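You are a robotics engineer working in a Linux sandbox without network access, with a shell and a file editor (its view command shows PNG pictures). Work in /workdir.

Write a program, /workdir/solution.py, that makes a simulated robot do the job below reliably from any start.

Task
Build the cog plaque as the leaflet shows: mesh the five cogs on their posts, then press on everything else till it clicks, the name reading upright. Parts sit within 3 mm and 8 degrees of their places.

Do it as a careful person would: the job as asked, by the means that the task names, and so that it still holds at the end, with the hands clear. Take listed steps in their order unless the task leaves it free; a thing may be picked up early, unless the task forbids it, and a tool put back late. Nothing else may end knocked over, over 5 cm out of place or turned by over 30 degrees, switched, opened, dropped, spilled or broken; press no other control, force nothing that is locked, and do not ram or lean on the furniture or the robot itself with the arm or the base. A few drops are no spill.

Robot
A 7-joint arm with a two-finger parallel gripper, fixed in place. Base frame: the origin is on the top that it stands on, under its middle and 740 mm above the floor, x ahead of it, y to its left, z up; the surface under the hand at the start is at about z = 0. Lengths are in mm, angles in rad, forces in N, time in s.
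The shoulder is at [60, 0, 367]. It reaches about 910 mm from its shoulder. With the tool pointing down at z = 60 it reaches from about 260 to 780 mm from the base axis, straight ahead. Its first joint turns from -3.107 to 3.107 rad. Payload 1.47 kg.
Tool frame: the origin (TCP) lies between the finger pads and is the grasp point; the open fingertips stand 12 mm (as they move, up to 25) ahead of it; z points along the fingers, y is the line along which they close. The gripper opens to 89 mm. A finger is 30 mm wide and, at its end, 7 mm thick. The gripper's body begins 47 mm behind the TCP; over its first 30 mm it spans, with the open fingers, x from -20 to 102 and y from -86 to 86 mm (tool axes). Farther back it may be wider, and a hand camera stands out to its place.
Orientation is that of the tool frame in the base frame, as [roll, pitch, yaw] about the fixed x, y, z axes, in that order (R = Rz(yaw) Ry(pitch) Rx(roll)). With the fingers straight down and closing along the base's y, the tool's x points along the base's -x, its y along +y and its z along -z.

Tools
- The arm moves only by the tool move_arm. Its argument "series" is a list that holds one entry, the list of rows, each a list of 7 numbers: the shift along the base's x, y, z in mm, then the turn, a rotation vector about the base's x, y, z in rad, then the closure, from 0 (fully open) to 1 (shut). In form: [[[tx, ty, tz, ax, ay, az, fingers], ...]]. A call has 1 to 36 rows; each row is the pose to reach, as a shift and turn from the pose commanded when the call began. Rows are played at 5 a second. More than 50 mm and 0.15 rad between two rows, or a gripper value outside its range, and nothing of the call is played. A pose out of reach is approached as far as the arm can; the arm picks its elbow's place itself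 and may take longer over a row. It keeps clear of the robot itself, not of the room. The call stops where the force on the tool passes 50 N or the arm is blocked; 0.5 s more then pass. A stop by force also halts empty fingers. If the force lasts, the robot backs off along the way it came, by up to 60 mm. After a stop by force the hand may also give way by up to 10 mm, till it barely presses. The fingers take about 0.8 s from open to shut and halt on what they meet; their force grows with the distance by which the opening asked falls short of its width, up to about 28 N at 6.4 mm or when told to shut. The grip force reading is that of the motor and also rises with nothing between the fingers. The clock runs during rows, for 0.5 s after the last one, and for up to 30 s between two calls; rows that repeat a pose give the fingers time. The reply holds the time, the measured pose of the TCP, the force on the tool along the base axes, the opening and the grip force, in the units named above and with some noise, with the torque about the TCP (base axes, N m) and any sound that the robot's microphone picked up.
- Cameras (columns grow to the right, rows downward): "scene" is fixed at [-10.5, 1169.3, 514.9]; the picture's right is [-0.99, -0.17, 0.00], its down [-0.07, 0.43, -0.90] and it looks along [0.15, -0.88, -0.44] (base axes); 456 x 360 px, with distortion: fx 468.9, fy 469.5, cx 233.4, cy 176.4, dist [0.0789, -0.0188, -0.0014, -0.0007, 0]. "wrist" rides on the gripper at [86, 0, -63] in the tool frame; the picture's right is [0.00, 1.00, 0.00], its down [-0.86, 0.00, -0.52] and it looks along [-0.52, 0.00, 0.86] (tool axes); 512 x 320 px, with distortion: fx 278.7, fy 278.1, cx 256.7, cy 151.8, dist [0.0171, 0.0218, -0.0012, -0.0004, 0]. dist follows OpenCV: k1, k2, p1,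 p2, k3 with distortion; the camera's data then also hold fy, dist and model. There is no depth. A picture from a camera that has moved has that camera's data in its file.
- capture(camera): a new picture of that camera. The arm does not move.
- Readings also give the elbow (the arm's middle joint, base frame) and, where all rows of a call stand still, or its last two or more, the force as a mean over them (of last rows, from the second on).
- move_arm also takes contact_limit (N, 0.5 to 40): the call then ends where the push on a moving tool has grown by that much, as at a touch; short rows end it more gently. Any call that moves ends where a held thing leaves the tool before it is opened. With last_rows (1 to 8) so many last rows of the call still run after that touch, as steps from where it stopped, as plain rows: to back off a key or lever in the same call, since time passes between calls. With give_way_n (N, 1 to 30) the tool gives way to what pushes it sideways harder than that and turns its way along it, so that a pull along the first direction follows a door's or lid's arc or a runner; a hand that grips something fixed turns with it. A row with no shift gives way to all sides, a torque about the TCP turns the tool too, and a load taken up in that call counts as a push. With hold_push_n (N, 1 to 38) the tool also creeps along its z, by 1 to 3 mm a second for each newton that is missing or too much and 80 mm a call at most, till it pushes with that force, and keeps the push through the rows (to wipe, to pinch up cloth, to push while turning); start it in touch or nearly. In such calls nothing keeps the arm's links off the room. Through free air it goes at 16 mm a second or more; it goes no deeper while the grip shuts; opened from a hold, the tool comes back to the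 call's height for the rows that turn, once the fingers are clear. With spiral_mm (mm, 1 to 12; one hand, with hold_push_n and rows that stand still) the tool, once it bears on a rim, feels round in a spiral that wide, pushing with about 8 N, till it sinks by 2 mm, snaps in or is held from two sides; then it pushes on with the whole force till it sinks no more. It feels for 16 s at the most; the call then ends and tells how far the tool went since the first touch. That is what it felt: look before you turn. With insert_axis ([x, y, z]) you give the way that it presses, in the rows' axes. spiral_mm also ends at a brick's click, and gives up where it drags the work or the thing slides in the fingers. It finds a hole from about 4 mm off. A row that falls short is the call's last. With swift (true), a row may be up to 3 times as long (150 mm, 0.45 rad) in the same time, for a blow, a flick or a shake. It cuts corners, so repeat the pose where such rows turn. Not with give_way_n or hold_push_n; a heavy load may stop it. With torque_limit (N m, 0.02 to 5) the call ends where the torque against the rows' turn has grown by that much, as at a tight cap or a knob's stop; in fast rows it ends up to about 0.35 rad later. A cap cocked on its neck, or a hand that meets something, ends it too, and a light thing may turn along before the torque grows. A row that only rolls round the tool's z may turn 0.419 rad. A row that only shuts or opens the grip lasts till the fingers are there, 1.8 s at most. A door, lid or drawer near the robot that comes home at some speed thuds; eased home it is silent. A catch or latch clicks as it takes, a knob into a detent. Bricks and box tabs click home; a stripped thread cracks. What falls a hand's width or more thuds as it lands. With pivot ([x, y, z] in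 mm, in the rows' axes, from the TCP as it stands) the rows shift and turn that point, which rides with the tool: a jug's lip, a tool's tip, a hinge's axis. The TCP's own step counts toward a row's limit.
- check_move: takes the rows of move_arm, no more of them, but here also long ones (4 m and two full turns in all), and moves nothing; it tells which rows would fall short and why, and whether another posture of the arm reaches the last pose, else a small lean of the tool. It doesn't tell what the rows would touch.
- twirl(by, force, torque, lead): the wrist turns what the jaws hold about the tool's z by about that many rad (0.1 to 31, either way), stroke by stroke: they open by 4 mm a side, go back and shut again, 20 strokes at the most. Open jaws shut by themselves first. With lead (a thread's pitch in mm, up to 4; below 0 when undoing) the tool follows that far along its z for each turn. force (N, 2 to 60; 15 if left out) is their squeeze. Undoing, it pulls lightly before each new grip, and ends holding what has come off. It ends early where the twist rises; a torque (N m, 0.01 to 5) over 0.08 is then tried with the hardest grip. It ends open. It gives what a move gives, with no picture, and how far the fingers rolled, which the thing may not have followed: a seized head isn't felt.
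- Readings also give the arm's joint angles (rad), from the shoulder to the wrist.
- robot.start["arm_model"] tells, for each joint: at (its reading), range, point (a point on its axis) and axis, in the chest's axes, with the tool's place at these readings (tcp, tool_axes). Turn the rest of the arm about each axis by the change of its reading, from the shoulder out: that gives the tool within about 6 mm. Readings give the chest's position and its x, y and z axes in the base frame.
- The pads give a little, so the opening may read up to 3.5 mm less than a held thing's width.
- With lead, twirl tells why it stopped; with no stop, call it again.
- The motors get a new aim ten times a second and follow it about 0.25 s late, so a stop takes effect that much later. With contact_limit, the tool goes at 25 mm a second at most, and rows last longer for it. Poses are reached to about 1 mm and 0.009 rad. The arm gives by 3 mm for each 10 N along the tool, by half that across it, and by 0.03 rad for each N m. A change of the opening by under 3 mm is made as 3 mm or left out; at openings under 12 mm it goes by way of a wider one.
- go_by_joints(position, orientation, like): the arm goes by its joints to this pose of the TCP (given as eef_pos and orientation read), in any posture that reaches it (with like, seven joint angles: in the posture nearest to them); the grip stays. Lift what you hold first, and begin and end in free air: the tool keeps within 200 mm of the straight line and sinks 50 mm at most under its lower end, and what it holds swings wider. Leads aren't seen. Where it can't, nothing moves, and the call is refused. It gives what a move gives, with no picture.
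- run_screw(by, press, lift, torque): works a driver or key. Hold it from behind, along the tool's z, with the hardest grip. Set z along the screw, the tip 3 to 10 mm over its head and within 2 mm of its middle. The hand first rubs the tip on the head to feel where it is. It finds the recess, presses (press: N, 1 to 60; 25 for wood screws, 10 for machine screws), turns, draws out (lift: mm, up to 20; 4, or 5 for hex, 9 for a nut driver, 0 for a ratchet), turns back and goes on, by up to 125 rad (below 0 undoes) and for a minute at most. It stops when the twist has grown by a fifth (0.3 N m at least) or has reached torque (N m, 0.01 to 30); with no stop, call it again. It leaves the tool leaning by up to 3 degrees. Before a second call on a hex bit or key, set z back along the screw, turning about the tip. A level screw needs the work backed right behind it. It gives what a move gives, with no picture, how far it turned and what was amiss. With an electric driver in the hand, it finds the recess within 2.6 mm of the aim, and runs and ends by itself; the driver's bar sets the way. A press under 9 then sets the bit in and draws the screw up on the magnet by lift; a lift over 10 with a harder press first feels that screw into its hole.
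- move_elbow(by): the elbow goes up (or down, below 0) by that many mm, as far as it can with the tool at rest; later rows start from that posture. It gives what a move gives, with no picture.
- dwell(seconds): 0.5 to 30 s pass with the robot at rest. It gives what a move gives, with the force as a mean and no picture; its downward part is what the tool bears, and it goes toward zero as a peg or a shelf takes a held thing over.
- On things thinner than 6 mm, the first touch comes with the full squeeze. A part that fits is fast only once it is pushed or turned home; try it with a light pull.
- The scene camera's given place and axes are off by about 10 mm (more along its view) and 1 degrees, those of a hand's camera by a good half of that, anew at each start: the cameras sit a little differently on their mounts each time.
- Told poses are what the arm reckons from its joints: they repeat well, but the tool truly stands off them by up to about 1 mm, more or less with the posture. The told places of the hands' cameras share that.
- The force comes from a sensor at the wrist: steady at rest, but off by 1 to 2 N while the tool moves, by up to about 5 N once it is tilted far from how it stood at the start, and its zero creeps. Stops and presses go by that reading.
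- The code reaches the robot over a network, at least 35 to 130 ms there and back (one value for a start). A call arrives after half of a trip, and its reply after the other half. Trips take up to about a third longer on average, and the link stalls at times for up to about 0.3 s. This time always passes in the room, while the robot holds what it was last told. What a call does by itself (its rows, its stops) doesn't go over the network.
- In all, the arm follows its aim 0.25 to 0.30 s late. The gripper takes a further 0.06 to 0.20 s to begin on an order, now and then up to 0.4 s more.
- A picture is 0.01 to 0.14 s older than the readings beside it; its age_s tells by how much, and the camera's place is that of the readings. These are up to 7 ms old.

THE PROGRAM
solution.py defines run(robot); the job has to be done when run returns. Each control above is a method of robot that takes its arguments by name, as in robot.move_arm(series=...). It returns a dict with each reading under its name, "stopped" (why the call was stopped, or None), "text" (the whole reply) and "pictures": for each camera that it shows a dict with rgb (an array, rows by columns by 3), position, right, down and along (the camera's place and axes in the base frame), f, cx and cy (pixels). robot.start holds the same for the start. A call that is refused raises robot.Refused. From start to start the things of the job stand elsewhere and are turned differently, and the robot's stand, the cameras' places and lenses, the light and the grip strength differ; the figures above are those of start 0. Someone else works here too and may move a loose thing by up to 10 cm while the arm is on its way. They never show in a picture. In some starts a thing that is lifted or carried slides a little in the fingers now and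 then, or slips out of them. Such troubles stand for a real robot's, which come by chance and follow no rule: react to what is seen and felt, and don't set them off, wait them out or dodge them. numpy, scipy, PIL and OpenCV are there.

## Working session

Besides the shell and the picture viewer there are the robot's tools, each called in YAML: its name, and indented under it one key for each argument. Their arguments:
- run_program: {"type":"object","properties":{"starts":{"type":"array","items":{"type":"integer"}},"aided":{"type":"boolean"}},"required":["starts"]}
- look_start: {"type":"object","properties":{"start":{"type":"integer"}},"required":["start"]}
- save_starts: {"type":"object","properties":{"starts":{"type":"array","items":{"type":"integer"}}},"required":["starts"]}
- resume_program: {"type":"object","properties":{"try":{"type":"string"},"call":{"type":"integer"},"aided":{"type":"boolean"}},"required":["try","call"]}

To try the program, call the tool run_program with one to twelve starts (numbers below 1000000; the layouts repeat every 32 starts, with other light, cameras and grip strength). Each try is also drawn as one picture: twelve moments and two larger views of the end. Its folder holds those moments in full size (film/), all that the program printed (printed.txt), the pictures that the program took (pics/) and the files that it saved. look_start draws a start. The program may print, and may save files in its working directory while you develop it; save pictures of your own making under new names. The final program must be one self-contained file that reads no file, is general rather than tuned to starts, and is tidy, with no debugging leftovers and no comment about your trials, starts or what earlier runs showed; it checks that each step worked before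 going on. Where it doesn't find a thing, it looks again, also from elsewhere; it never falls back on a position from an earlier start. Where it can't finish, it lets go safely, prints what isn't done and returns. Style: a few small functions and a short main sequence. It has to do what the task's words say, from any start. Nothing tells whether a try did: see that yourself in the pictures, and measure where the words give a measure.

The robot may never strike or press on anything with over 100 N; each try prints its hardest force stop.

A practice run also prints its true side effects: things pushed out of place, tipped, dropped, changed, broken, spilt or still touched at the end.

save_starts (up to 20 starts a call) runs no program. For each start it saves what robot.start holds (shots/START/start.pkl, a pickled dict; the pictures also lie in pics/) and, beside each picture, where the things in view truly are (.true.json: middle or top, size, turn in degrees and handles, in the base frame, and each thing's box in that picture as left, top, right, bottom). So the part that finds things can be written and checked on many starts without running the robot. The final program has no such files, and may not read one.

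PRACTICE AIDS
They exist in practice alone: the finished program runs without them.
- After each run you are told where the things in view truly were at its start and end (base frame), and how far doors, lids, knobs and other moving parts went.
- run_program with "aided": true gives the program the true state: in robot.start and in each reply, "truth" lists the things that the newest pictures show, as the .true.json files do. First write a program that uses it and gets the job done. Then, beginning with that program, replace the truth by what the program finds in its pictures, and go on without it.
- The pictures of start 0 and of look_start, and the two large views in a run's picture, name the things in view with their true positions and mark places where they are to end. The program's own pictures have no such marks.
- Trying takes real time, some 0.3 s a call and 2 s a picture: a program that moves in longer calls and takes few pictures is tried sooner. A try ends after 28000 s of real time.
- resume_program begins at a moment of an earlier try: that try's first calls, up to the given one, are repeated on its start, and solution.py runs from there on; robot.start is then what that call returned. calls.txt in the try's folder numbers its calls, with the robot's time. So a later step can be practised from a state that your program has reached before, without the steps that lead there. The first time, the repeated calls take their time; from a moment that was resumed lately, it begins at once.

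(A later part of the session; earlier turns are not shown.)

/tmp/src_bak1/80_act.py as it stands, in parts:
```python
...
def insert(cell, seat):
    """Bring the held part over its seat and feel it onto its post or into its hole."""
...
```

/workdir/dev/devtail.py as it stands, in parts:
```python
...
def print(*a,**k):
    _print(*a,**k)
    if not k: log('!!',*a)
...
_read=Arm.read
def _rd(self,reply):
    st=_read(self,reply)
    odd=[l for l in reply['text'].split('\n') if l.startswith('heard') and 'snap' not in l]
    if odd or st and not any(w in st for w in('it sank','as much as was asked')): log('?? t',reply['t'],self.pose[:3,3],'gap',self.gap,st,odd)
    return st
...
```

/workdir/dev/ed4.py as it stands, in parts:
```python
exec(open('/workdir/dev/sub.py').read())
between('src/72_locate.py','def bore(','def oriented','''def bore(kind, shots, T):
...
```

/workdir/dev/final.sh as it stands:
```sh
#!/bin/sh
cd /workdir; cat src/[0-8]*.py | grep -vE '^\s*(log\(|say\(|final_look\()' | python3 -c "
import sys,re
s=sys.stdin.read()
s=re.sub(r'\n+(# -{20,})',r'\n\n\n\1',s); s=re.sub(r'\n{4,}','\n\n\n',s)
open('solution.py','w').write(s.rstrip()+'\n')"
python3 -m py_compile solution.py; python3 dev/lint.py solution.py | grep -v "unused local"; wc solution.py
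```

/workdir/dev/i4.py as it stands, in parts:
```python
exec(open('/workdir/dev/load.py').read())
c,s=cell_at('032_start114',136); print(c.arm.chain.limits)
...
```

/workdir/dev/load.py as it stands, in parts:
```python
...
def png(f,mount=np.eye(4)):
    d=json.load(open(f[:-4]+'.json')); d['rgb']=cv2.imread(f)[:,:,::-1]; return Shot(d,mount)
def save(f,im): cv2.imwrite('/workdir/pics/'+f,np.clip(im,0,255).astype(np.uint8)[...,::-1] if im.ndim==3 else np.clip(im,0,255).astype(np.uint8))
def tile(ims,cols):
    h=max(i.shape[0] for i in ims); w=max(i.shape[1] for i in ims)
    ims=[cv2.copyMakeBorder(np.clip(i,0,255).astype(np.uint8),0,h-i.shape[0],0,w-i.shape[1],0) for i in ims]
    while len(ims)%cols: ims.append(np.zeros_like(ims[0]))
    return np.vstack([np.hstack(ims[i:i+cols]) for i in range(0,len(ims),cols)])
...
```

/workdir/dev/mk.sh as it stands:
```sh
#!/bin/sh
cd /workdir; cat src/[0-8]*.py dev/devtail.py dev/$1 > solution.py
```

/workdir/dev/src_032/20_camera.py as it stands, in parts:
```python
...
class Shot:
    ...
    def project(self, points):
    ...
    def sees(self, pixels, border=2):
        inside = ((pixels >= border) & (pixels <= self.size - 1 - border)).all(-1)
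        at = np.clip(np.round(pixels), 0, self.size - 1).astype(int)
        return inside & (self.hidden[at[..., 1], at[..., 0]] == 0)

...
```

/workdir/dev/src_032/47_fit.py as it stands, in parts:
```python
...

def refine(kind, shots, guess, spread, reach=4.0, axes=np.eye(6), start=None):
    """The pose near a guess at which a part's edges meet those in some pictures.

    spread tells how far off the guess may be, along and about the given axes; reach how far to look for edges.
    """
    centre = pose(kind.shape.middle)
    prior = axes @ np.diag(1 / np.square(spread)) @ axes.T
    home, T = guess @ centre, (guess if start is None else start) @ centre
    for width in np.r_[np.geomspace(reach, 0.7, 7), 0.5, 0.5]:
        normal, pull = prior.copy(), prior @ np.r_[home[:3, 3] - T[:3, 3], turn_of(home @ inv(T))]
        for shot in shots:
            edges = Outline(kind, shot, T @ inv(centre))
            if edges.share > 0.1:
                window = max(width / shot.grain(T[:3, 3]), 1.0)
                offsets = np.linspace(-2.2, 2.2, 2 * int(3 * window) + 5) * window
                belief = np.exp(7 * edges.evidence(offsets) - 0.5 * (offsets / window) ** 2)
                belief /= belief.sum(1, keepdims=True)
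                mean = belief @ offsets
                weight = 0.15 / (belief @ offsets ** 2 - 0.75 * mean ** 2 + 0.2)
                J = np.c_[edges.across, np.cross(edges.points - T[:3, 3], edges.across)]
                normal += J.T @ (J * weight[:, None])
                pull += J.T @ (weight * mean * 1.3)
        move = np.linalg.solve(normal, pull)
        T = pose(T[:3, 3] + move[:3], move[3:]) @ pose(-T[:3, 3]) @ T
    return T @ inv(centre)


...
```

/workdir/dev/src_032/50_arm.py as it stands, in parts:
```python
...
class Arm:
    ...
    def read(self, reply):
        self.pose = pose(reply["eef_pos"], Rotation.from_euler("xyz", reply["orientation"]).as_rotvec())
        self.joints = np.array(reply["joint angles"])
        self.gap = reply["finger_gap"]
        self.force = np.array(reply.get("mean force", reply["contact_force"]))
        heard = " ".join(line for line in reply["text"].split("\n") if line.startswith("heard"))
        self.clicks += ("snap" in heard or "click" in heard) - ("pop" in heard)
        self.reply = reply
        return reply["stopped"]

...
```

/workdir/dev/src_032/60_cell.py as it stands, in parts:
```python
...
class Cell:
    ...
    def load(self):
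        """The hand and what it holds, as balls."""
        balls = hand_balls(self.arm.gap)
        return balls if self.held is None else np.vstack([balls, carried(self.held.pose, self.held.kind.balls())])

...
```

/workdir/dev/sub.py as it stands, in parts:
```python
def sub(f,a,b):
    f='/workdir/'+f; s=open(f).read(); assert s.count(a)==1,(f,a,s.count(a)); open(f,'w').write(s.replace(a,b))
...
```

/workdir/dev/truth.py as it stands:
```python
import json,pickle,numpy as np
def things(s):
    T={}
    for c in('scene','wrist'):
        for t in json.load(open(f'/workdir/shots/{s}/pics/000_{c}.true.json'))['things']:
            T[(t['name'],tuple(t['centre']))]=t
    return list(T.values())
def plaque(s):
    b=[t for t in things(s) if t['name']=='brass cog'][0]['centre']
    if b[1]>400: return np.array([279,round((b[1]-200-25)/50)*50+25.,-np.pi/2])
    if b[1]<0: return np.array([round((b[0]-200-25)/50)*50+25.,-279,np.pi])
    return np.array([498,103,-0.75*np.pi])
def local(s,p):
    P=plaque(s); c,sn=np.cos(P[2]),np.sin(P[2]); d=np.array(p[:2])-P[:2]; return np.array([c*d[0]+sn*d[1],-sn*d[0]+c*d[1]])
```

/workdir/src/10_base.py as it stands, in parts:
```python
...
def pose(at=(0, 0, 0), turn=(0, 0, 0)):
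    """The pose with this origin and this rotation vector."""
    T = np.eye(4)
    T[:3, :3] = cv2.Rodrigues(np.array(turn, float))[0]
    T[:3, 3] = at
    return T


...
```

```bash
cd /workdir; grep -n "refine(" src/*.py | grep -v "^src/47_fit.py:.*def" | cut -c1-210; for w in RAIL_TOP CRANK_TOP PEGS OTHER_SPOTS "\.reply" "\.closure" "\.force" "\.layers" "\.told" "replace(" "copy(" "suppress(" "\.misses" "\.free" "\.count" "\.grip\b"; do echo "$w $(grep -c "$w" solution.py)"; done
```

```text
src/47_fit.py:146:    fits = [refine(kind, shots, guess, [8, 8, 2.5, 0.12, 0.12, 0.4]) for guess in guesses]
src/72_locate.py:58:    ends = [refine(kind, shots, end, [3, 3, 3, 0.15, 0.15, 0.2], 2) for end in (T, T @ middle @ pose(turn=X * np.pi) @ inv(middle))]
src/72_locate.py:77:            fit = refine(kind, shots, guess, [3, 3, 0.1 + 20 * slack, slack, slack, 0.2], 2.5)
src/72_locate.py:121:    T = refine(kind, shots, T, [3, 3, 3, 0.15, 0.15, 0.2], 1.5)
src/72_locate.py:152:    fits = [refine(kind, shots, T @ pose(turn=Z * turn), [1, 1, 0.5, 0.005, 0.005, 0.2], 2) for turn in (0, -0.1, 0.1)]
src/80_act.py:22:    seen = refine(kind, [shot], part.pose, [2, 2, 0.2, 0.005, 0.005, 0.05], 3)
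src/80_act.py:72:    fits = [refine(kind, [shot], pose(pads, across * tip) @ pose(-pads) @ T, [2, 1.2, 0.1, 0.01, 0.03, 0.06], 3, axes) for tip in tips]
src/80_act.py:183:    fits = [refine(kind, [shot], shifted(T, Z * rise), spread, 2.5) for rise in rises]
src/85_main.py:77:    fit = refine(kind, [shot], T, [1, 1, 0.5, 0.005, 0.005, 0.05], 2.5)
RAIL_TOP 2
CRANK_TOP 3
PEGS 2
OTHER_SPOTS 2
\.reply 1
\.closure 3
\.force 2
\.layers 4
\.told 2
replace( 1
copy( 4
suppress( 2
\.misses 2
\.free 3
\.count 2
\.grip\b 8
```

```bash
cd /workdir; python3 - <<'E'
exec(open('dev/sub.py').read())
sub('src/47_fit.py',", axes=np.eye(6), start=None):",", axes=np.eye(6)):")
sub('src/47_fit.py',"    home, T = guess @ centre, (guess if start is None else start) @ centre\n","    home = T = guess @ centre\n")
sub('src/50_arm.py',"        self.reply = reply\n","")
sub('dev/devtail.py',"    st=_read(self,reply)\n","    st=_read(self,reply); self.reply=reply\n")
E
sh dev/final.sh; cp solution.py dev/final_033.py; rm -rf dev/src_033; cp -r src dev/src_033
```

```text
undefined set()
unused {'run'}
unused methods []
 1801 11806 89660 solution.py
```

run_program:
  starts: [120,121,122,123,124,125,126,127,128,129,130,131]

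```text
start 120: the program ran to its end; ended at 1529 s after 990 calls; force stops 0; side effects: none; picture: runs/033_start120/film.png
truly, at the start (base frame, mm): brass cog middle [689.0, 195.0, 15.0], turned -135.0 degrees; steel cog middle [834.0, 302.0, 15.0], turned 72.0 degrees; copper cog middle [767.0, 258.0, 15.0], turned -89.0 degrees; teal cog middle [632.0, 254.0, 15.0], turned 158.0 degrees; iron cog middle [704.0, 324.0, 15.0], turned 155.0 degrees; pink rose cap middle [633.0, 362.0, 15.0], turned 93.0 degrees; pink rose cap middle [345.0, -11.0, 15.0], turned 140.0 degrees; pink rose cap middle [388.0, 230.0, 9.0], turned -34.0 degrees; pink rose cap middle [326.0, -245.0, 15.0], turned -36.0 degrees; pink rose cap middle [373.0, 177.0, 9.0], turned -65.0 degrees; pearl pin middle [536.0, -167.0, 8.0], turned 5.0 degrees; pearl pin middle [320.0, -52.0, 13.0], turned -123.0 degrees; pearl pin middle [353.0, -151.0, 13.0], turned -50.0 degrees; crank knob middle [296.0, -109.0, 12.0], turned 143.0 degrees; clock dial middle [392.0, -57.0, 11.0], turned -15.0 degrees; name plate middle [264.0, -62.0, 11.0], turned 123.0 degrees
truly, at the end (base frame, mm): brass cog middle [551.0, 145.0, 33.0], turned -132.0 degrees; steel cog middle [539.0, 97.0, 33.0], turned 86.0 degrees; copper cog middle [497.0, 96.0, 33.0], turned 88.0 degrees; teal cog middle [490.0, 52.0, 33.0], turned -138.0 degrees; iron cog middle [450.0, 43.0, 33.0], turned 143.0 degrees; pink rose cap middle [551.0, 144.0, 51.0], turned -155.0 degrees; pink rose cap middle [497.0, 95.0, 51.0], turned -152.0 degrees; pink rose cap middle [450.0, 43.0, 51.0], turned -27.0 degrees; pink rose cap middle [538.0, 98.0, 51.0], turned -6.0 degrees; pink rose cap middle [491.0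, 52.0, 51.0], turned -81.0 degrees; pearl pin middle [630.0, 135.0, 23.0], turned 128.0 degrees; pearl pin middle [466.0, -28.0, 23.0], turned -177.0 degrees; pearl pin middle [531.0, 235.0, 23.0], turned 113.0 degrees; crank knob middle [535.0, 127.0, 48.0], turned 136.0 degrees; clock dial middle [416.0, 95.0, 25.0], turned -136.0 degrees; name plate middle [469.0, 153.0, 25.0], turned -135.0 degrees
Trying again: the move was stopped: the held thing left the tool; the commanded pose is now the measured one.
Trying again: the iron cog has slipped out.
Trying again: the rose cap is no longer where it was seen.
Trying again: the pearl pin has slipped out.
No loose pearl pin is found.
Trying again: the move was stopped: the held thing left the tool; the commanded pose is now the measured one.
No loose pearl pin is found.
Not fitted: pearl pin.

start 121: the program ran to its end; ended at 1951 s after 1300 calls; force stops 0; side effects: none; picture: runs/033_start121/film.png
truly, at the start (base frame, mm): brass cog middle [349.0, 475.0, 15.0], turned -90.0 degrees; steel cog middle [284.0, 570.0, 15.0], turned 179.0 degrees; copper cog middle [341.0, 641.0, 15.0], turned 0.0 degrees; teal cog middle [262.0, 496.0, 15.0], turned -108.0 degrees; iron cog middle [180.0, 650.0, 15.0], turned -36.0 degrees; pink rose cap middle [134.0, 526.0, 9.0], turned 177.0 degrees; pink rose cap middle [407.0, 189.0, 15.0], turned 9.0 degrees; pink rose cap middle [88.0, 490.0, 9.0], turned 158.0 degrees; pink rose cap middle [370.0, -91.0, 16.0], turned 70.0 degrees; pink rose cap middle [152.0, 474.0, 15.0], turned -97.0 degrees; pearl pin middle [340.0, -22.0, 13.0], turned -82.0 degrees; pearl pin middle [407.0, 4.0, 13.0], turned 94.0 degrees; pearl pin middle [282.0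, -40.0, 13.0], turned 29.0 degrees; clock dial middle [315.0, 60.0, 11.0], turned -144.0 degrees; name plate middle [219.0, 75.0, 11.0], turned -90.0 degrees; cog plaque leaflet middle [546.0, 246.0, 133.0], turned -86.0 degrees
truly, at the end (base frame, mm): brass cog middle [287.0, 341.0, 33.0], turned -89.0 degrees; steel cog middle [312.0, 299.0, 33.0], turned 95.0 degrees; copper cog middle [284.0, 268.0, 33.0], turned -11.0 degrees; teal cog middle [311.0, 233.0, 33.0], turned -37.0 degrees; iron cog middle [289.0, 198.0, 33.0], turned 1.0 degrees; pink rose cap middle [287.0, 341.0, 51.0], turned -113.0 degrees; pink rose cap middle [284.0, 268.0, 51.0], turned 106.0 degrees; pink rose cap middle [312.0, 299.0, 51.0], turned -124.0 degrees; pink rose cap middle [289.0, 197.0, 51.0], turned -157.0 degrees; pink rose cap middle [311.0, 233.0, 51.0], turned -87.0 degrees; pearl pin middle [211.0, 158.0, 23.0], turned -71.0 degrees; pearl pin middle [208.0, 390.0, 23.0], turned 69.0 degrees; pearl pin middle [351.0, 160.0, 23.0], turned -155.0 degrees; pearl pin middle [349.0, 392.0, 24.0], turned 123.0 degrees; crank knob middle [199.0, 497.0, 12.0], turned 91.0 degrees; clock dial middle [228.0, 210.0, 25.0], turned -90.0 degrees
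Trying again: the crank knob cannot be gripped.
Trying again: the crank knob cannot be gripped.
Trying again: the crank knob cannot be gripped.
Trying again: the crank knob cannot be gripped.
Trying again: the crank knob cannot be gripped.
Trying again: the crank knob cannot be gripped.
Trying again: the crank knob cannot be gripped.
Trying again: the crank knob cannot be gripped.
Trying again: the crank knob cannot be gripped.
Trying again: the crank knob cannot be gripped.
The crank knob could not be fitted.
The crank knob could not be fitted.
Not fitted: crank knob.

start 122: the program ran to its end; ended at 1299 s after 851 calls; force stops 0; side effects: none; picture: runs/033_start122/film.png
truly, at the start (base frame, mm): brass cog middle [349.0, 475.0, 15.0], turned -90.0 degrees; steel cog middle [391.0, 671.0, 12.0], turned 145.0 degrees; copper cog middle [414.0, 563.0, 14.0], turned -52.0 degrees; teal cog middle [257.0, 465.0, 15.0], turned -21.0 degrees; iron cog middle [303.0, 668.0, 12.0], turned 128.0 degrees; pink rose cap middle [109.0, 251.0, 9.0], turned 33.0 degrees; pink rose cap middle [393.0, 232.0, 15.0], turned 156.0 degrees; pink rose cap middle [194.0, 553.0, 15.0], turned -104.0 degrees; pink rose cap middle [366.0, -12.0, 15.0], turned -83.0 degrees; pink rose cap middle [186.0, 462.0, 15.0], turned 141.0 degrees; pearl pin middle [405.0, -51.0, 13.0], turned -100.0 degrees; pearl pin middle [327.0, -47.0, 13.0], turned 27.0 degrees; pearl pin middle [442.0, -16.0, 8.0], turned 133.0 degrees; crank knob middle [321.0, -119.0, 6.0], turned 1.0 degrees; clock dial middle [316.0, 84.0, 11.0], turned -39.0 degrees; name plate middle [238.0, 16.0, 11.0], turned 153.0 degrees
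truly, at the end (base frame, mm): brass cog middle [287.0, 342.0, 33.0], turned -88.0 degrees; steel cog middle [312.0, 300.0, 33.0], turned -48.0 degrees; copper cog middle [284.0, 269.0, 33.0], turned -16.0 degrees; teal cog middle [310.0, 233.0, 33.0], turned -26.0 degrees; iron cog middle [287.0, 198.0, 33.0], turned -108.0 degrees; pink rose cap middle [310.0, 234.0, 51.0], turned -33.0 degrees; pink rose cap middle [284.0, 269.0, 51.0], turned -68.0 degrees; pink rose cap middle [287.0, 342.0, 51.0], turned -41.0 degrees; pink rose cap middle [312.0, 300.0, 51.0], turned -74.0 degrees; pink rose cap middle [287.0, 198.0, 51.0], turned 106.0 degrees; pearl pin middle [209.0, 391.0, 23.0], turned -68.0 degrees; pearl pin middle [209.0, 159.0, 23.0], turned -96.0 degrees; pearl pin middle [349.0, 159.0, 24.0], turned -146.0 degrees; pearl pin middle [349.0, 391.0, 23.0], turned -90.0 degrees; crank knob middle [288.0, 319.0, 48.0], turned 109.0 degrees; clock dial middle [227.0, 211.0, 25.0], turned -90.0 degrees
Trying again: the move was stopped: the held thing left the tool; the commanded pose is now the measured one.
Trying again: the move was stopped: the held thing left the tool; the commanded pose is now the measured one.
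Trying again: the copper cog has slipped out.
All parts are fitted.

start 123: the program ran to its end; ended at 1279 s after 811 calls; force stops 0; side effects: none; picture: runs/033_start123/film.png
truly, at the start (base frame, mm): brass cog middle [349.0, 475.0, 15.0], turned -90.0 degrees; steel cog middle [274.0, 560.0, 15.0], turned -67.0 degrees; copper cog middle [369.0, 643.0, 15.0], turned -65.0 degrees; teal cog middle [272.0, 478.0, 15.0], turned 133.0 degrees; iron cog middle [253.0, 657.0, 14.0], turned -151.0 degrees; pink rose cap middle [172.0, 492.0, 15.0], turned -105.0 degrees; pink rose cap middle [397.0, 369.0, 15.0], turned 49.0 degrees; pink rose cap middle [223.0, 533.0, 15.0], turned 110.0 degrees; pink rose cap middle [337.0, -94.0, 15.0], turned 21.0 degrees; pink rose cap middle [121.0, 406.0, 9.0], turned 111.0 degrees; pearl pin middle [265.0, -25.0, 13.0], turned -136.0 degrees; pearl pin middle [388.0, -46.0, 13.0], turned -137.0 degrees; pearl pin middle [422.0, -44.0, 7.0], turned -166.0 degrees; crank knob middle [218.0, -44.0, 12.0], turned 154.0 degrees; clock dial middle [323.0, 69.0, 11.0], turned -64.0 degrees; name plate middle [217.0, 95.0, 11.0], turned 164.0 degrees
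truly, at the end (base frame, mm): brass cog middle [287.0, 342.0, 33.0], turned -91.0 degrees; steel cog middle [311.0, 299.0, 33.0], turned -52.0 degrees; copper cog middle [283.0, 268.0, 33.0], turned 50.0 degrees; teal cog middle [309.0, 232.0, 33.0], turned 83.0 degrees; iron cog middle [287.0, 197.0, 33.0], turned -169.0 degrees; pink rose cap middle [284.0, 269.0, 51.0], turned -65.0 degrees; pink rose cap middle [309.0, 232.0, 51.0], turned 154.0 degrees; pink rose cap middle [310.0, 299.0, 51.0], turned 76.0 degrees; pink rose cap middle [287.0, 341.0, 51.0], turned -172.0 degrees; pink rose cap middle [287.0, 197.0, 51.0], turned 132.0 degrees; pearl pin middle [348.0, 158.0, 23.0], turned -117.0 degrees; pearl pin middle [349.0, 390.0, 23.0], turned 144.0 degrees; pearl pin middle [209.0, 391.0, 24.0], turned -152.0 degrees; pearl pin middle [208.0, 159.0, 24.0], turned -176.0 degrees; crank knob middle [286.0, 318.0, 48.0], turned 148.0 degrees; clock dial middle [226.0, 211.0, 25.0], turned -89.0 degrees
All parts are fitted.

start 124: the program ran to its end; ended at 1205 s after 760 calls; force stops 0; side effects: none; picture: runs/033_start124/film.png
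truly, at the start (base frame, mm): brass cog middle [349.0, 575.0, 15.0], turned -90.0 degrees; steel cog middle [267.0, 734.0, 15.0], turned -54.0 degrees; copper cog middle [318.0, 661.0, 15.0], turned 175.0 degrees; teal cog middle [256.0, 549.0, 15.0], turned 119.0 degrees; iron cog middle [187.0, 722.0, 15.0], turned -114.0 degrees; pink rose cap middle [125.0, 528.0, 9.0], turned 179.0 degrees; pink rose cap middle [404.0, 277.0, 15.0], turned -174.0 degrees; pink rose cap middle [68.0, 495.0, 9.0], turned -165.0 degrees; pink rose cap middle [316.0, 92.0, 15.0], turned 176.0 degrees; pink rose cap middle [11.0, 554.0, 9.0], turned 84.0 degrees; pearl pin middle [407.0, 5.0, 13.0], turned 81.0 degrees; pearl pin middle [207.0, -2.0, 13.0], turned 165.0 degrees; pearl pin middle [335.0, 59.0, 13.0], turned 54.0 degrees; pearl pin middle [254.0, 83.0, 13.0], turned -115.0 degrees; crank knob middle [310.0, -26.0, 6.0], turned -75.0 degrees; clock dial middle [347.0, 190.0, 11.0], turned 157.0 degrees
truly, at the end (base frame, mm): brass cog middle [286.0, 439.0, 33.0], turned -88.0 degrees; steel cog middle [310.0, 397.0, 33.0], turned 131.0 degrees; copper cog middle [282.0, 367.0, 33.0], turned -142.0 degrees; teal cog middle [308.0, 331.0, 33.0], turned -120.0 degrees; iron cog middle [286.0, 296.0, 33.0], turned -102.0 degrees; pink rose cap middle [287.0, 296.0, 51.0], turned -133.0 degrees; pink rose cap middle [286.0, 439.0, 51.0], turned -177.0 degrees; pink rose cap middle [308.0, 330.0, 51.0], turned 157.0 degrees; pink rose cap middle [283.0, 367.0, 51.0], turned -84.0 degrees; pink rose cap middle [310.0, 398.0, 51.0], turned 34.0 degrees; pearl pin middle [207.0, 257.0, 23.0], turned 73.0 degrees; pearl pin middle [348.0, 489.0, 23.0], turned -138.0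 degrees; pearl pin middle [208.0, 490.0, 24.0], turned 162.0 degrees; pearl pin middle [347.0, 257.0, 23.0], turned -77.0 degrees; crank knob middle [287.0, 416.0, 48.0], turned -153.0 degrees; clock dial middle [225.0, 309.0, 25.0], turned -90.0 degrees
All parts are fitted.

start 125: the program ran to its end; ended at 1169 s after 754 calls; force stops 0; side effects: none; picture: runs/033_start125/film.png
truly, at the start (base frame, mm): brass cog middle [349.0, 425.0, 15.0], turned -90.0 degrees; steel cog middle [146.0, 593.0, 14.0], turned 86.0 degrees; copper cog middle [403.0, 550.0, 15.0], turned 12.0 degrees; teal cog middle [268.0, 405.0, 15.0], turned 84.0 degrees; iron cog middle [320.0, 523.0, 15.0], turned 29.0 degrees; pink rose cap middle [231.0, 486.0, 15.0], turned 29.0 degrees; pink rose cap middle [394.0, 135.0, 15.0], turned 1.0 degrees; pink rose cap middle [135.0, 364.0, 9.0], turned 122.0 degrees; pink rose cap middle [332.0, -144.0, 15.0], turned 120.0 degrees; pink rose cap middle [141.0, 501.0, 13.0], turned 147.0 degrees; pearl pin middle [259.0, -10.0, 13.0], turned 69.0 degrees; pearl pin middle [341.0, -75.0, 13.0], turned -13.0 degrees; pearl pin middle [274.0, -87.0, 13.0], turned -128.0 degrees; crank knob middle [415.0, -39.0, 10.0], turned 17.0 degrees; clock dial middle [344.0, 24.0, 11.0], turned -25.0 degrees; name plate middle [231.0, 60.0, 11.0], turned -10.0 degrees
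truly, at the end (base frame, mm): brass cog middle [287.0, 292.0, 33.0], turned -90.0 degrees; steel cog middle [311.0, 249.0, 33.0], turned 126.0 degrees; copper cog middle [284.0, 219.0, 33.0], turned 16.0 degrees; teal cog middle [310.0, 183.0, 33.0], turned 132.0 degrees; iron cog middle [288.0, 148.0, 33.0], turned -65.0 degrees; pink rose cap middle [284.0, 220.0, 51.0], turned -22.0 degrees; pink rose cap middle [311.0, 250.0, 51.0], turned 33.0 degrees; pink rose cap middle [288.0, 149.0, 51.0], turned 23.0 degrees; pink rose cap middle [310.0, 183.0, 51.0], turned -118.0 degrees; pink rose cap middle [288.0, 292.0, 51.0], turned -119.0 degrees; pearl pin middle [349.0, 109.0, 23.0], turned -90.0 degrees; pearl pin middle [209.0, 341.0, 23.0], turned 142.0 degrees; pearl pin middle [209.0, 109.0, 23.0], turned -112.0 degrees; pearl pin middle [349.0, 341.0, 23.0], turned 163.0 degrees; crank knob middle [287.0, 268.0, 48.0], turned -110.0 degrees; clock dial middle [227.0, 161.0, 25.0], turned -92.0 degrees
Trying again: the brass cog has slipped out.
All parts are fitted.

start 126: the program ran to its end; ended at 1175 s after 763 calls; force stops 0; side effects: none; picture: runs/033_start126/film.png
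truly, at the start (base frame, mm): brass cog middle [689.0, 195.0, 15.0], turned -135.0 degrees; steel cog middle [699.0, 454.0, 12.0], turned 134.0 degrees; copper cog middle [793.0, 234.0, 15.0], turned 14.0 degrees; teal cog middle [599.0, 244.0, 15.0], turned -132.0 degrees; iron cog middle [802.0, 350.0, 13.0], turned -103.0 degrees; pink rose cap middle [387.0, 239.0, 9.0], turned -109.0 degrees; pink rose cap middle [445.0, -92.0, 15.0], turned -135.0 degrees; pink rose cap middle [634.0, 324.0, 15.0], turned -56.0 degrees; pink rose cap middle [296.0, -110.0, 15.0], turned -100.0 degrees; pink rose cap middle [442.0, 215.0, 15.0], turned 132.0 degrees; pearl pin middle [190.0, -77.0, 21.0], turned -135.0 degrees; pearl pin middle [295.0, -267.0, 7.0], turned 152.0 degrees; pearl pin middle [295.0, -216.0, 13.0], turned 37.0 degrees; pearl pin middle [346.0, -148.0, 13.0], turned -75.0 degrees; crank knob middle [335.0, -88.0, 12.0], turned 24.0 degrees; clock dial middle [385.0, -99.0, 11.0], turned 146.0 degrees
truly, at the end (base frame, mm): brass cog middle [549.0, 145.0, 33.0], turned -132.0 degrees; steel cog middle [537.0, 98.0, 33.0], turned 157.0 degrees; copper cog middle [495.0, 95.0, 33.0], turned 156.0 degrees; teal cog middle [489.0, 51.0, 33.0], turned -83.0 degrees; iron cog middle [448.0, 41.0, 33.0], turned 174.0 degrees; pink rose cap middle [537.0, 97.0, 51.0], turned -146.0 degrees; pink rose cap middle [489.0, 51.0, 51.0], turned -95.0 degrees; pink rose cap middle [549.0, 145.0, 51.0], turned 10.0 degrees; pink rose cap middle [496.0, 95.0, 51.0], turned -53.0 degrees; pink rose cap middle [448.0, 41.0, 51.0], turned 160.0 degrees; pearl pin middle [528.0, 235.0, 23.0], turned -134.0 degrees; pearl pin middle [465.0, -29.0, 23.0], turned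 129.0 degrees; pearl pin middle [628.0, 136.0, 23.0], turned 100.0 degrees; pearl pin middle [365.0, 69.0, 24.0], turned 60.0 degrees; crank knob middle [533.0, 127.0, 48.0], turned 135.0 degrees; clock dial middle [414.0, 94.0, 25.0], turned -135.0 degrees
All parts are fitted.

start 127: the program ran to its end; ended at 1204 s after 747 calls; force stops 0; side effects: none; picture: runs/033_start127/film.png
truly, at the start (base frame, mm): brass cog middle [349.0, 525.0, 15.0], turned -90.0 degrees; steel cog middle [300.0, 720.0, 12.0], turned 170.0 degrees; copper cog middle [399.0, 613.0, 15.0], turned 149.0 degrees; teal cog middle [257.0, 515.0, 15.0], turned -21.0 degrees; iron cog middle [135.0, 684.0, 12.0], turned -98.0 degrees; pink rose cap middle [162.0, 377.0, 15.0], turned -122.0 degrees; pink rose cap middle [379.0, 150.0, 15.0], turned -90.0 degrees; pink rose cap middle [105.0, 324.0, 9.0], turned -174.0 degrees; pink rose cap middle [351.0, -41.0, 16.0], turned 76.0 degrees; pink rose cap middle [116.0, 480.0, 9.0], turned -154.0 degrees; pearl pin middle [352.0, 11.0, 13.0], turned -80.0 degrees; pearl pin middle [320.0, 43.0, 13.0], turned 157.0 degrees; pearl pin middle [320.0, 10.0, 13.0], turned -9.0 degrees; pearl pin middle [307.0, 82.0, 13.0], turned -20.0 degrees; crank knob middle [391.0, 29.0, 12.0], turned -144.0 degrees; clock dial middle [304.0, 140.0, 11.0], turned -90.0 degrees
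truly, at the end (base frame, mm): brass cog middle [287.0, 392.0, 33.0], turned -91.0 degrees; steel cog middle [312.0, 349.0, 33.0], turned -5.0 degrees; copper cog middle [283.0, 319.0, 33.0], turned 170.0 degrees; teal cog middle [310.0, 283.0, 33.0], turned 40.0 degrees; iron cog middle [287.0, 248.0, 33.0], turned -65.0 degrees; pink rose cap middle [312.0, 349.0, 51.0], turned -133.0 degrees; pink rose cap middle [288.0, 392.0, 51.0], turned -60.0 degrees; pink rose cap middle [284.0, 318.0, 51.0], turned 168.0 degrees; pink rose cap middle [310.0, 282.0, 51.0], turned -164.0 degrees; pink rose cap middle [288.0, 247.0, 51.0], turned -180.0 degrees; pearl pin middle [209.0, 209.0, 23.0], turned -41.0 degrees; pearl pin middle [209.0, 441.0, 23.0], turned -147.0 degrees; pearl pin middle [349.0, 209.0, 23.0], turned -154.0 degrees; pearl pin middle [349.0, 441.0, 23.0], turned 123.0 degrees; crank knob middle [287.0, 368.0, 48.0], turned 129.0 degrees; clock dial middle [227.0, 261.0, 25.0], turned -89.0 degrees
All parts are fitted.

start 128: the program ran to its end; ended at 1164 s after 770 calls; force stops 0; side effects: none; picture: runs/033_start128/film.png
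truly, at the start (base frame, mm): brass cog middle [349.0, 475.0, 15.0], turned -90.0 degrees; steel cog middle [274.0, 560.0, 15.0], turned -67.0 degrees; copper cog middle [334.0, 631.0, 15.0], turned 71.0 degrees; teal cog middle [257.0, 465.0, 15.0], turned -21.0 degrees; iron cog middle [232.0, 640.0, 15.0], turned 32.0 degrees; pink rose cap middle [165.0, 297.0, 15.0], turned -69.0 degrees; pink rose cap middle [404.0, 184.0, 15.0], turned 96.0 degrees; pink rose cap middle [120.0, 519.0, 9.0], turned -38.0 degrees; pink rose cap middle [430.0, 35.0, 10.0], turned -68.0 degrees; pink rose cap middle [85.0, 394.0, 9.0], turned 113.0 degrees; pearl pin middle [236.0, -136.0, 7.0], turned 9.0 degrees; pearl pin middle [288.0, 27.0, 13.0], turned -113.0 degrees; pearl pin middle [446.0, -165.0, 8.0], turned 96.0 degrees; pearl pin middle [404.0, -123.0, 7.0], turned -142.0 degrees; crank knob middle [342.0, 28.0, 12.0], turned -56.0 degrees; clock dial middle [315.0, 114.0, 11.0], turned 0.0 degrees
truly, at the end (base frame, mm): brass cog middle [286.0, 341.0, 33.0], turned -88.0 degrees; steel cog middle [311.0, 298.0, 33.0], turned -47.0 degrees; copper cog middle [282.0, 268.0, 33.0], turned 173.0 degrees; teal cog middle [309.0, 232.0, 33.0], turned 93.0 degrees; iron cog middle [287.0, 197.0, 33.0], turned -8.0 degrees; pink rose cap middle [311.0, 298.0, 51.0], turned -97.0 degrees; pink rose cap middle [283.0, 268.0, 51.0], turned -14.0 degrees; pink rose cap middle [287.0, 340.0, 51.0], turned -134.0 degrees; pink rose cap middle [286.0, 197.0, 51.0], turned 56.0 degrees; pink rose cap middle [308.0, 232.0, 51.0], turned 65.0 degrees; pearl pin middle [209.0, 390.0, 23.0], turned -9.0 degrees; pearl pin middle [208.0, 158.0, 23.0], turned -92.0 degrees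; pearl pin middle [349.0, 390.0, 24.0], turned 159.0 degrees; pearl pin middle [348.0, 158.0, 23.0], turned -150.0 degrees; crank knob middle [287.0, 318.0, 48.0], turned 72.0 degrees; clock dial middle [226.0, 210.0, 25.0], turned -90.0 degrees
Trying again: the move was stopped: the held thing left the tool; the commanded pose is now the measured one.
All parts are fitted.

start 129: the program ran to its end; ended at 1255 s after 767 calls; force stops 0; side effects: none; picture: runs/033_start129/film.png
truly, at the start (base frame, mm): brass cog middle [359.0, 467.0, 15.0], turned 158.0 degrees; steel cog middle [274.0, 593.0, 15.0], turned 150.0 degrees; copper cog middle [357.0, 660.0, 14.0], turned -110.0 degrees; teal cog middle [257.0, 465.0, 15.0], turned -21.0 degrees; iron cog middle [183.0, 603.0, 15.0], turned 28.0 degrees; pink rose cap middle [50.0, 434.0, 9.0], turned 6.0 degrees; pink rose cap middle [380.0, 66.0, 15.0], turned 68.0 degrees; pink rose cap middle [188.0, 530.0, 15.0], turned 127.0 degrees; pink rose cap middle [292.0, 16.0, 15.0], turned 31.0 degrees; pink rose cap middle [134.0, 409.0, 9.0], turned -5.0 degrees; pearl pin middle [303.0, -45.0, 13.0], turned 113.0 degrees; pearl pin middle [373.0, -129.0, 7.0], turned -53.0 degrees; pearl pin middle [419.0, -51.0, 7.0], turned -91.0 degrees; crank knob middle [253.0, 42.0, 12.0], turned -147.0 degrees; clock dial middle [304.0, 90.0, 11.0], turned -90.0 degrees; name plate middle [107.0, 246.0, 5.0], turned 15.0 degrees
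truly, at the end (base frame, mm): brass cog middle [286.0, 342.0, 33.0], turned -88.0 degrees; steel cog middle [311.0, 300.0, 33.0], turned -160.0 degrees; copper cog middle [284.0, 269.0, 33.0], turned 34.0 degrees; teal cog middle [309.0, 233.0, 33.0], turned -79.0 degrees; iron cog middle [288.0, 198.0, 33.0], turned 60.0 degrees; pink rose cap middle [288.0, 198.0, 51.0], turned -1.0 degrees; pink rose cap middle [283.0, 269.0, 51.0], turned 109.0 degrees; pink rose cap middle [310.0, 300.0, 51.0], turned 81.0 degrees; pink rose cap middle [286.0, 341.0, 51.0], turned 152.0 degrees; pink rose cap middle [310.0, 232.0, 51.0], turned -166.0 degrees; pearl pin middle [349.0, 159.0, 24.0], turned -127.0 degrees; pearl pin middle [348.0, 391.0, 23.0], turned -90.0 degrees; pearl pin middle [208.0, 391.0, 23.0], turned -150.0 degrees; pearl pin middle [209.0, 159.0, 23.0], turned -46.0 degrees; crank knob middle [287.0, 318.0, 48.0], turned 116.0 degrees; clock dial middle [227.0, 211.0, 25.0], turned -89.0 degrees
All parts are fitted.

start 130: the program ran to its end; ended at 1591 s after 1065 calls; force stops 0; side effects: none; picture: runs/033_start130/film.png
truly, at the start (base frame, mm): brass cog middle [637.0, -354.0, 15.0], turned 88.0 degrees; steel cog middle [819.0, -286.0, 12.0], turned 68.0 degrees; copper cog middle [792.0, -388.0, 15.0], turned -79.0 degrees; teal cog middle [615.0, -257.0, 15.0], turned -111.0 degrees; iron cog middle [757.0, -158.0, 15.0], turned 49.0 degrees; pink rose cap middle [561.0, -77.0, 9.0], turned -132.0 degrees; pink rose cap middle [343.0, -395.0, 15.0], turned -24.0 degrees; pink rose cap middle [500.0, -157.0, 15.0], turned 163.0 degrees; pink rose cap middle [122.0, -388.0, 15.0], turned -159.0 degrees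; pink rose cap middle [458.0, -156.0, 15.0], turned -11.0 degrees; pearl pin middle [141.0, -339.0, 13.0], turned 35.0 degrees; pearl pin middle [104.0, -465.0, 8.0], turned 45.0 degrees; pearl pin middle [51.0, -284.0, 13.0], turned -152.0 degrees; pearl pin middle [158.0, -293.0, 13.0], turned -69.0 degrees; crank knob middle [57.0, -220.0, 12.0], turned -98.0 degrees; clock dial middle [204.0, -281.0, 11.0], turned 72.0 degrees
truly, at the end (base frame, mm): brass cog middle [491.0, -286.0, 33.0], turned -180.0 degrees; steel cog middle [449.0, -311.0, 33.0], turned 84.0 degrees; copper cog middle [418.0, -284.0, 33.0], turned -81.0 degrees; teal cog middle [383.0, -309.0, 33.0], turned -161.0 degrees; iron cog middle [348.0, -288.0, 33.0], turned 16.0 degrees; pink rose cap middle [383.0, -310.0, 51.0], turned -129.0 degrees; pink rose cap middle [491.0, -287.0, 51.0], turned 131.0 degrees; pink rose cap middle [418.0, -283.0, 51.0], turned 59.0 degrees; pink rose cap middle [348.0, -288.0, 51.0], turned -173.0 degrees; pink rose cap middle [449.0, -310.0, 51.0], turned 10.0 degrees; pearl pin middle [541.0, -348.0, 23.0], turned 48.0 degrees; pearl pin middle [309.0, -209.0, 23.0], turned 47.0 degrees; pearl pin middle [541.0, -208.0, 23.0], turned 66.0 degrees; pearl pin middle [309.0, -349.0, 23.0], turned 169.0 degrees; crank knob middle [468.0, -286.0, 48.0], turned -38.0 degrees; clock dial middle [361.0, -227.0, 25.0], turned -180.0 degrees
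Trying again: the brass cog is no longer where it was seen.
Trying again: the move was stopped: the held thing left the tool; the commanded pose is now the measured one.
Trying again: the move was stopped: the held thing left the tool; the commanded pose is now the measured one.
Trying again: the move was stopped: the held thing left the tool; the commanded pose is now the measured one.
The pearl pin could not be fitted.
All parts are fitted.

start 131: the program ran to its end; ended at 1084 s after 679 calls; force stops 0; side effects: none; picture: runs/033_start131/film.png
truly, at the start (base frame, mm): brass cog middle [525.0, -349.0, 15.0], turned 180.0 degrees; steel cog middle [666.0, -144.0, 13.0], turned 40.0 degrees; copper cog middle [619.0, -406.0, 15.0], turned 13.0 degrees; teal cog middle [515.0, -257.0, 15.0], turned -111.0 degrees; iron cog middle [708.0, -257.0, 14.0], turned 27.0 degrees; pink rose cap middle [431.0, -106.0, 9.0], turned 22.0 degrees; pink rose cap middle [123.0, -379.0, 15.0], turned -123.0 degrees; pink rose cap middle [595.0, -215.0, 15.0], turned -73.0 degrees; pink rose cap middle [40.0, -343.0, 15.0], turned -15.0 degrees; pink rose cap middle [243.0, -104.0, 9.0], turned -166.0 degrees; pearl pin middle [4.0, -217.0, 13.0], turned -29.0 degrees; pearl pin middle [-53.0, -399.0, 13.0], turned 49.0 degrees; pearl pin middle [82.0, -311.0, 13.0], turned 95.0 degrees; pearl pin middle [44.0, -385.0, 13.0], turned 46.0 degrees; crank knob middle [25.0, -294.0, 12.0], turned 88.0 degrees; clock dial middle [156.0, -300.0, 11.0], turned 114.0 degrees
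truly, at the end (base frame, mm): brass cog middle [391.0, -286.0, 33.0], turned -178.0 degrees; steel cog middle [349.0, -310.0, 33.0], turned 66.0 degrees; copper cog middle [318.0, -282.0, 33.0], turned 13.0 degrees; teal cog middle [282.0, -308.0, 33.0], turned -144.0 degrees; iron cog middle [247.0, -286.0, 33.0], turned -1.0 degrees; pink rose cap middle [318.0, -282.0, 51.0], turned -7.0 degrees; pink rose cap middle [392.0, -286.0, 51.0], turned -84.0 degrees; pink rose cap middle [283.0, -308.0, 51.0], turned -120.0 degrees; pink rose cap middle [349.0, -310.0, 51.0], turned -42.0 degrees; pink rose cap middle [247.0, -286.0, 51.0], turned 99.0 degrees; pearl pin middle [440.0, -349.0, 23.0], turned 96.0 degrees; pearl pin middle [208.0, -347.0, 23.0], turned 168.0 degrees; pearl pin middle [441.0, -209.0, 23.0], turned 75.0 degrees; pearl pin middle [210.0, -207.0, 24.0], turned 92.0 degrees; crank knob middle [368.0, -287.0, 48.0], turned 6.0 degrees; clock dial middle [261.0, -225.0, 25.0], turned 179.0 degrees
All parts are fitted.
```

```bash
cd /workdir; ls runs/033_start120 runs/033_start120/film; ls runs/033_start120/pics | wc -l; ls runs/033_start120/pics | head -4; grep -n "left the tool\|thud" runs/033_start120/calls.txt | head; python3 - <<'E'
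import sys; sys.path.insert(0,'/workdir/dev')
import truth as tr
for l in (24,25): print([(t['name'],t['centre'],t['tilt'],t['yaw']) for t in tr.things(l) if 'knob' in t['name'] or 'pin' in t['name'] or 'leaf' in t['name']])
E
```

```text
runs/033_start120:
calls.txt
film
film.png
pics
printed.txt
solution.py

runs/033_start120/film:
00_0s.png
01_37s.png
02_113s.png
03_160s.png
04_229s.png
05_345s.png
06_531s.png
07_738s.png
08_928s.png
09_1092s.png
10_1347s.png
11_1529s.png
410
000_scene.json
000_scene.png
000_wrist.json
000_wrist.png
[('pink rose cap', [633.0, 362.0, 15.0], 0, 93.0), ('pink rose cap', [345.0, -11.0, 15.0], 0, 140.0), ('pink rose cap', [388.0, 230.0, 9.0], 0, -34.0), ('pink rose cap', [326.0, -245.0, 15.0], 0, -36.0), ('pink rose cap', [373.0, 177.0, 9.0], 0, -65.0), ('pearl pin', [536.0, -167.0, 8.0], 91, 5.0), ('pearl pin', [320.0, -52.0, 13.0], 91, -123.0), ('pearl pin', [353.0, -151.0, 13.0], 91, -50.0), ('crank knob', [296.0, -109.0, 12.0], 89, 143.0)]
[('pink rose cap', [134.0, 526.0, 9.0], 0, 177.0), ('pink rose cap', [407.0, 189.0, 15.0], 0, 9.0), ('pink rose cap', [88.0, 490.0, 9.0], 0, 158.0), ('pink rose cap', [370.0, -91.0, 16.0], 1, 70.0), ('pink rose cap', [152.0, 474.0, 15.0], 0, -97.0), ('pearl pin', [340.0, -22.0, 13.0], 91, -82.0), ('pearl pin', [249.0, -70.0, 21.0], 0, -90.0), ('pearl pin', [407.0, 4.0, 13.0], 91, 94.0), ('pearl pin', [282.0, -40.0, 13.0], 91, 29.0)]
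```

View /workdir/runs/033_start120/film.png

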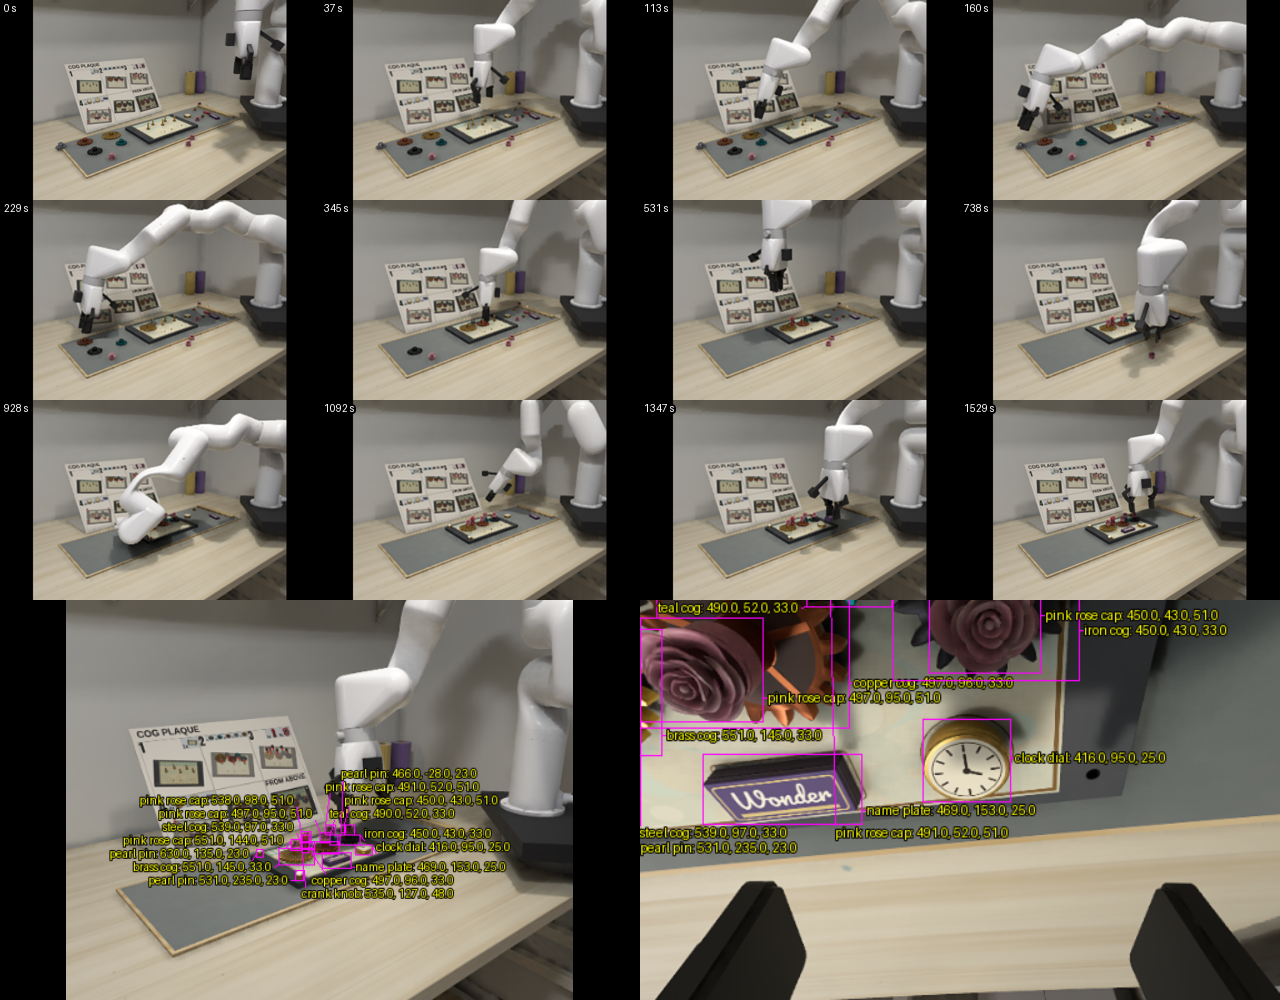

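```bash
cd /workdir; cat > dev/i5.py <<'E'
exec(open('/workdir/dev/load.py').read())
run=sys.argv[1]; p=np.array(eval(sys.argv[2]),float); ims=[]
for f in sorted(glob.glob(f'/workdir/runs/{run}/pics/*_wrist.png')):
    s=png(f); px=s.project(p)
    if s.sees(px,8) and (p-s.eye)@s.pose[:3,2]>50:
        z=2.2; im=np.clip(cv2.warpAffine(s.rgb,np.float32([[z,0,100-z*px[0]],[0,z,100-z*px[1]]]),(200,200),flags=cv2.INTER_CUBIC),0,255).astype(np.uint8)
        cv2.putText(im,os.path.basename(f)[:3],(2,12),0,.45,(255,255,0)); ims.append(im)
print(len(ims)); save('a.png',tile(ims[:40] if len(ims)<=40 else ims[:8]+ims[-32:],8))
E
python3 dev/i5.py 033_start120 536,-167,8
```

```text
29
```

View /workdir/pics/a.png

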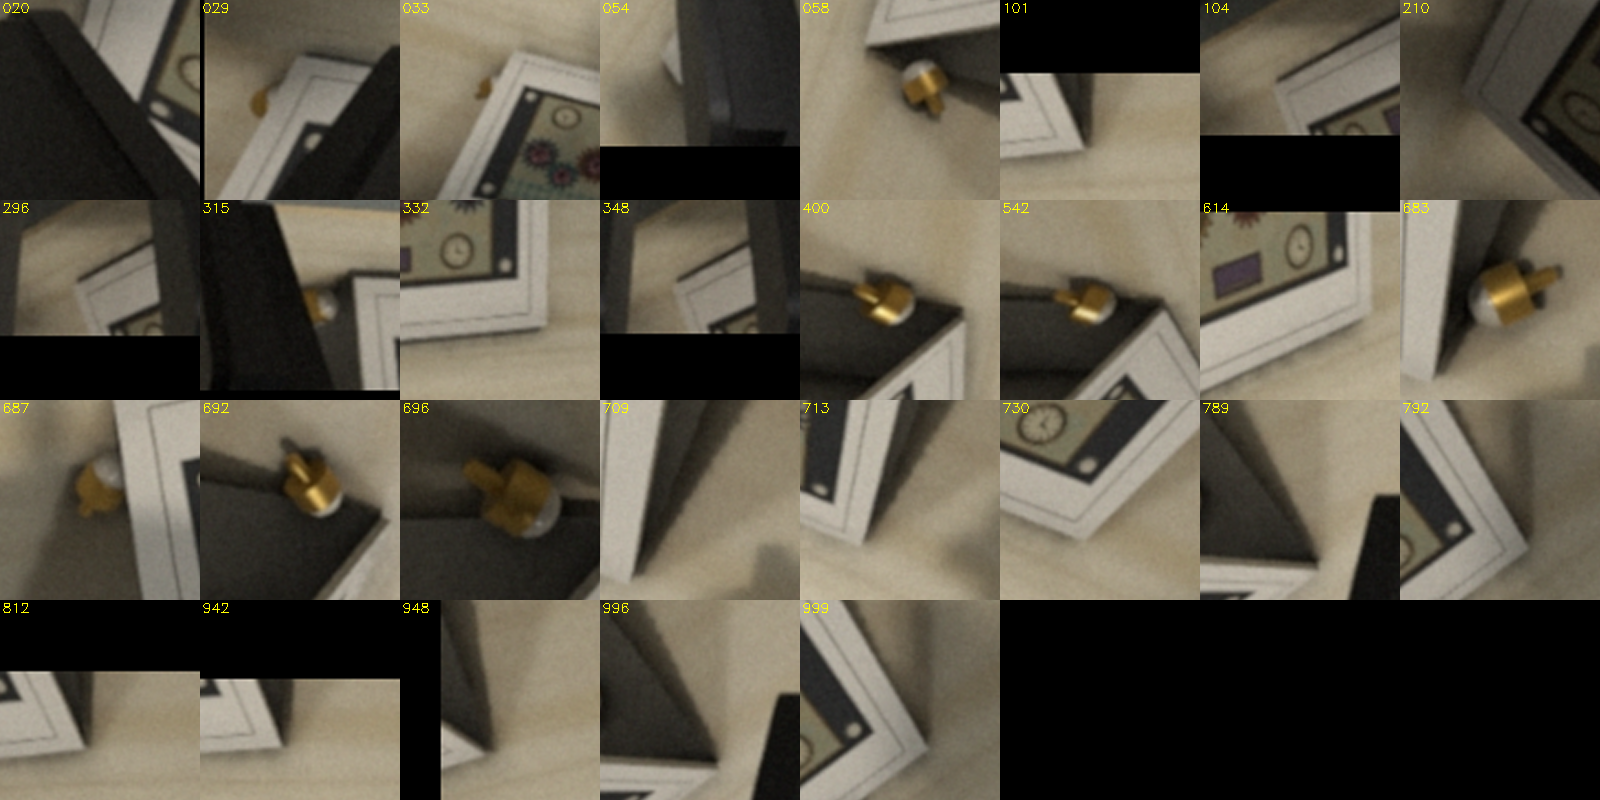

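```bash
cd /workdir; sed -n 680,735p runs/033_start120/calls.txt | tr '\n' ';'; python3 - <<'E'
exec(open('/workdir/dev/load.py').read())
ims=[]
for n in (683,696,709,713,789,792,996,999,942):
    s=png(f'/workdir/runs/033_start120/pics/{n:03d}_wrist.png'); im=np.clip(s.rgb,0,255).astype(np.uint8).copy(); cv2.putText(im,str(n),(2,12),0,.5,(255,255,0)); ims.append(im); print(n,s.eye)
save('a.png',tile(ims,3))
E
```

```text
680 1123.5 s dwell;681 1123.5 s capture;682 1125.6 s go_by_joints;683 1127.7 s go_by_joints;684 1129.7 s go_by_joints;685 1130.8 s dwell;686 1130.9 s capture;687 1133.2 s go_by_joints;688 1134.5 s go_by_joints;689 1135.6 s dwell;690 1135.7 s capture;691 1138.0 s go_by_joints;692 1140.3 s go_by_joints;693 1142.6 s go_by_joints;694 1144.8 s go_by_joints;695 1145.9 s dwell;696 1146.0 s capture;697 1147.0 s move_arm;698 1148.9 s go_by_joints;699 1150.8 s go_by_joints;700 1152.7 s go_by_joints;701 1153.8 s dwell;702 1153.9 s capture;703 1155.8 s go_by_joints;704 1156.8 s dwell;705 1156.9 s capture;706 1158.9 s go_by_joints;707 1160.0 s dwell;708 1160.1 s capture;709 1161.3 s go_by_joints;710 1162.4 s dwell;711 1162.5 s capture;712 1164.4 s go_by_joints;713 1165.5 s dwell;714 1165.6 s capture;715 1167.2 s go_by_joints;716 1168.3 s dwell;717 1168.4 s capture;718 1170.6 s go_by_joints;719 1171.7 s dwell;720 1171.8 s capture;721 1173.8 s go_by_joints;722 1175.8 s go_by_joints;723 1177.7 s go_by_joints;724 1178.8 s dwell;725 1178.9 s capture;726 1180.9 s go_by_joints;727 1182.9 s go_by_joints;728 1184.8 s go_by_joints;729 1187.1 s go_by_joints;730 1188.2 s dwell;731 1188.3 s capture;732 1190.8 s go_by_joints;733 1191.8 s dwell;734 1191.9 s capture;735 1194.3 s go_by_joints;683 [ 513.7 -163.5  181.8]
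696 [ 443.3 -207.9  125.6]
709 [ 515.7 -161.   178.7]
713 [ 510.  -159.7  290. ]
789 [ 461.3 -269.   289.7]
792 [476.  -71.1 289.7]
996 [ 460.8 -270.1  290.4]
999 [475.4 -71.7 290. ]
942 [ 372.1 -126.7  290. ]
```

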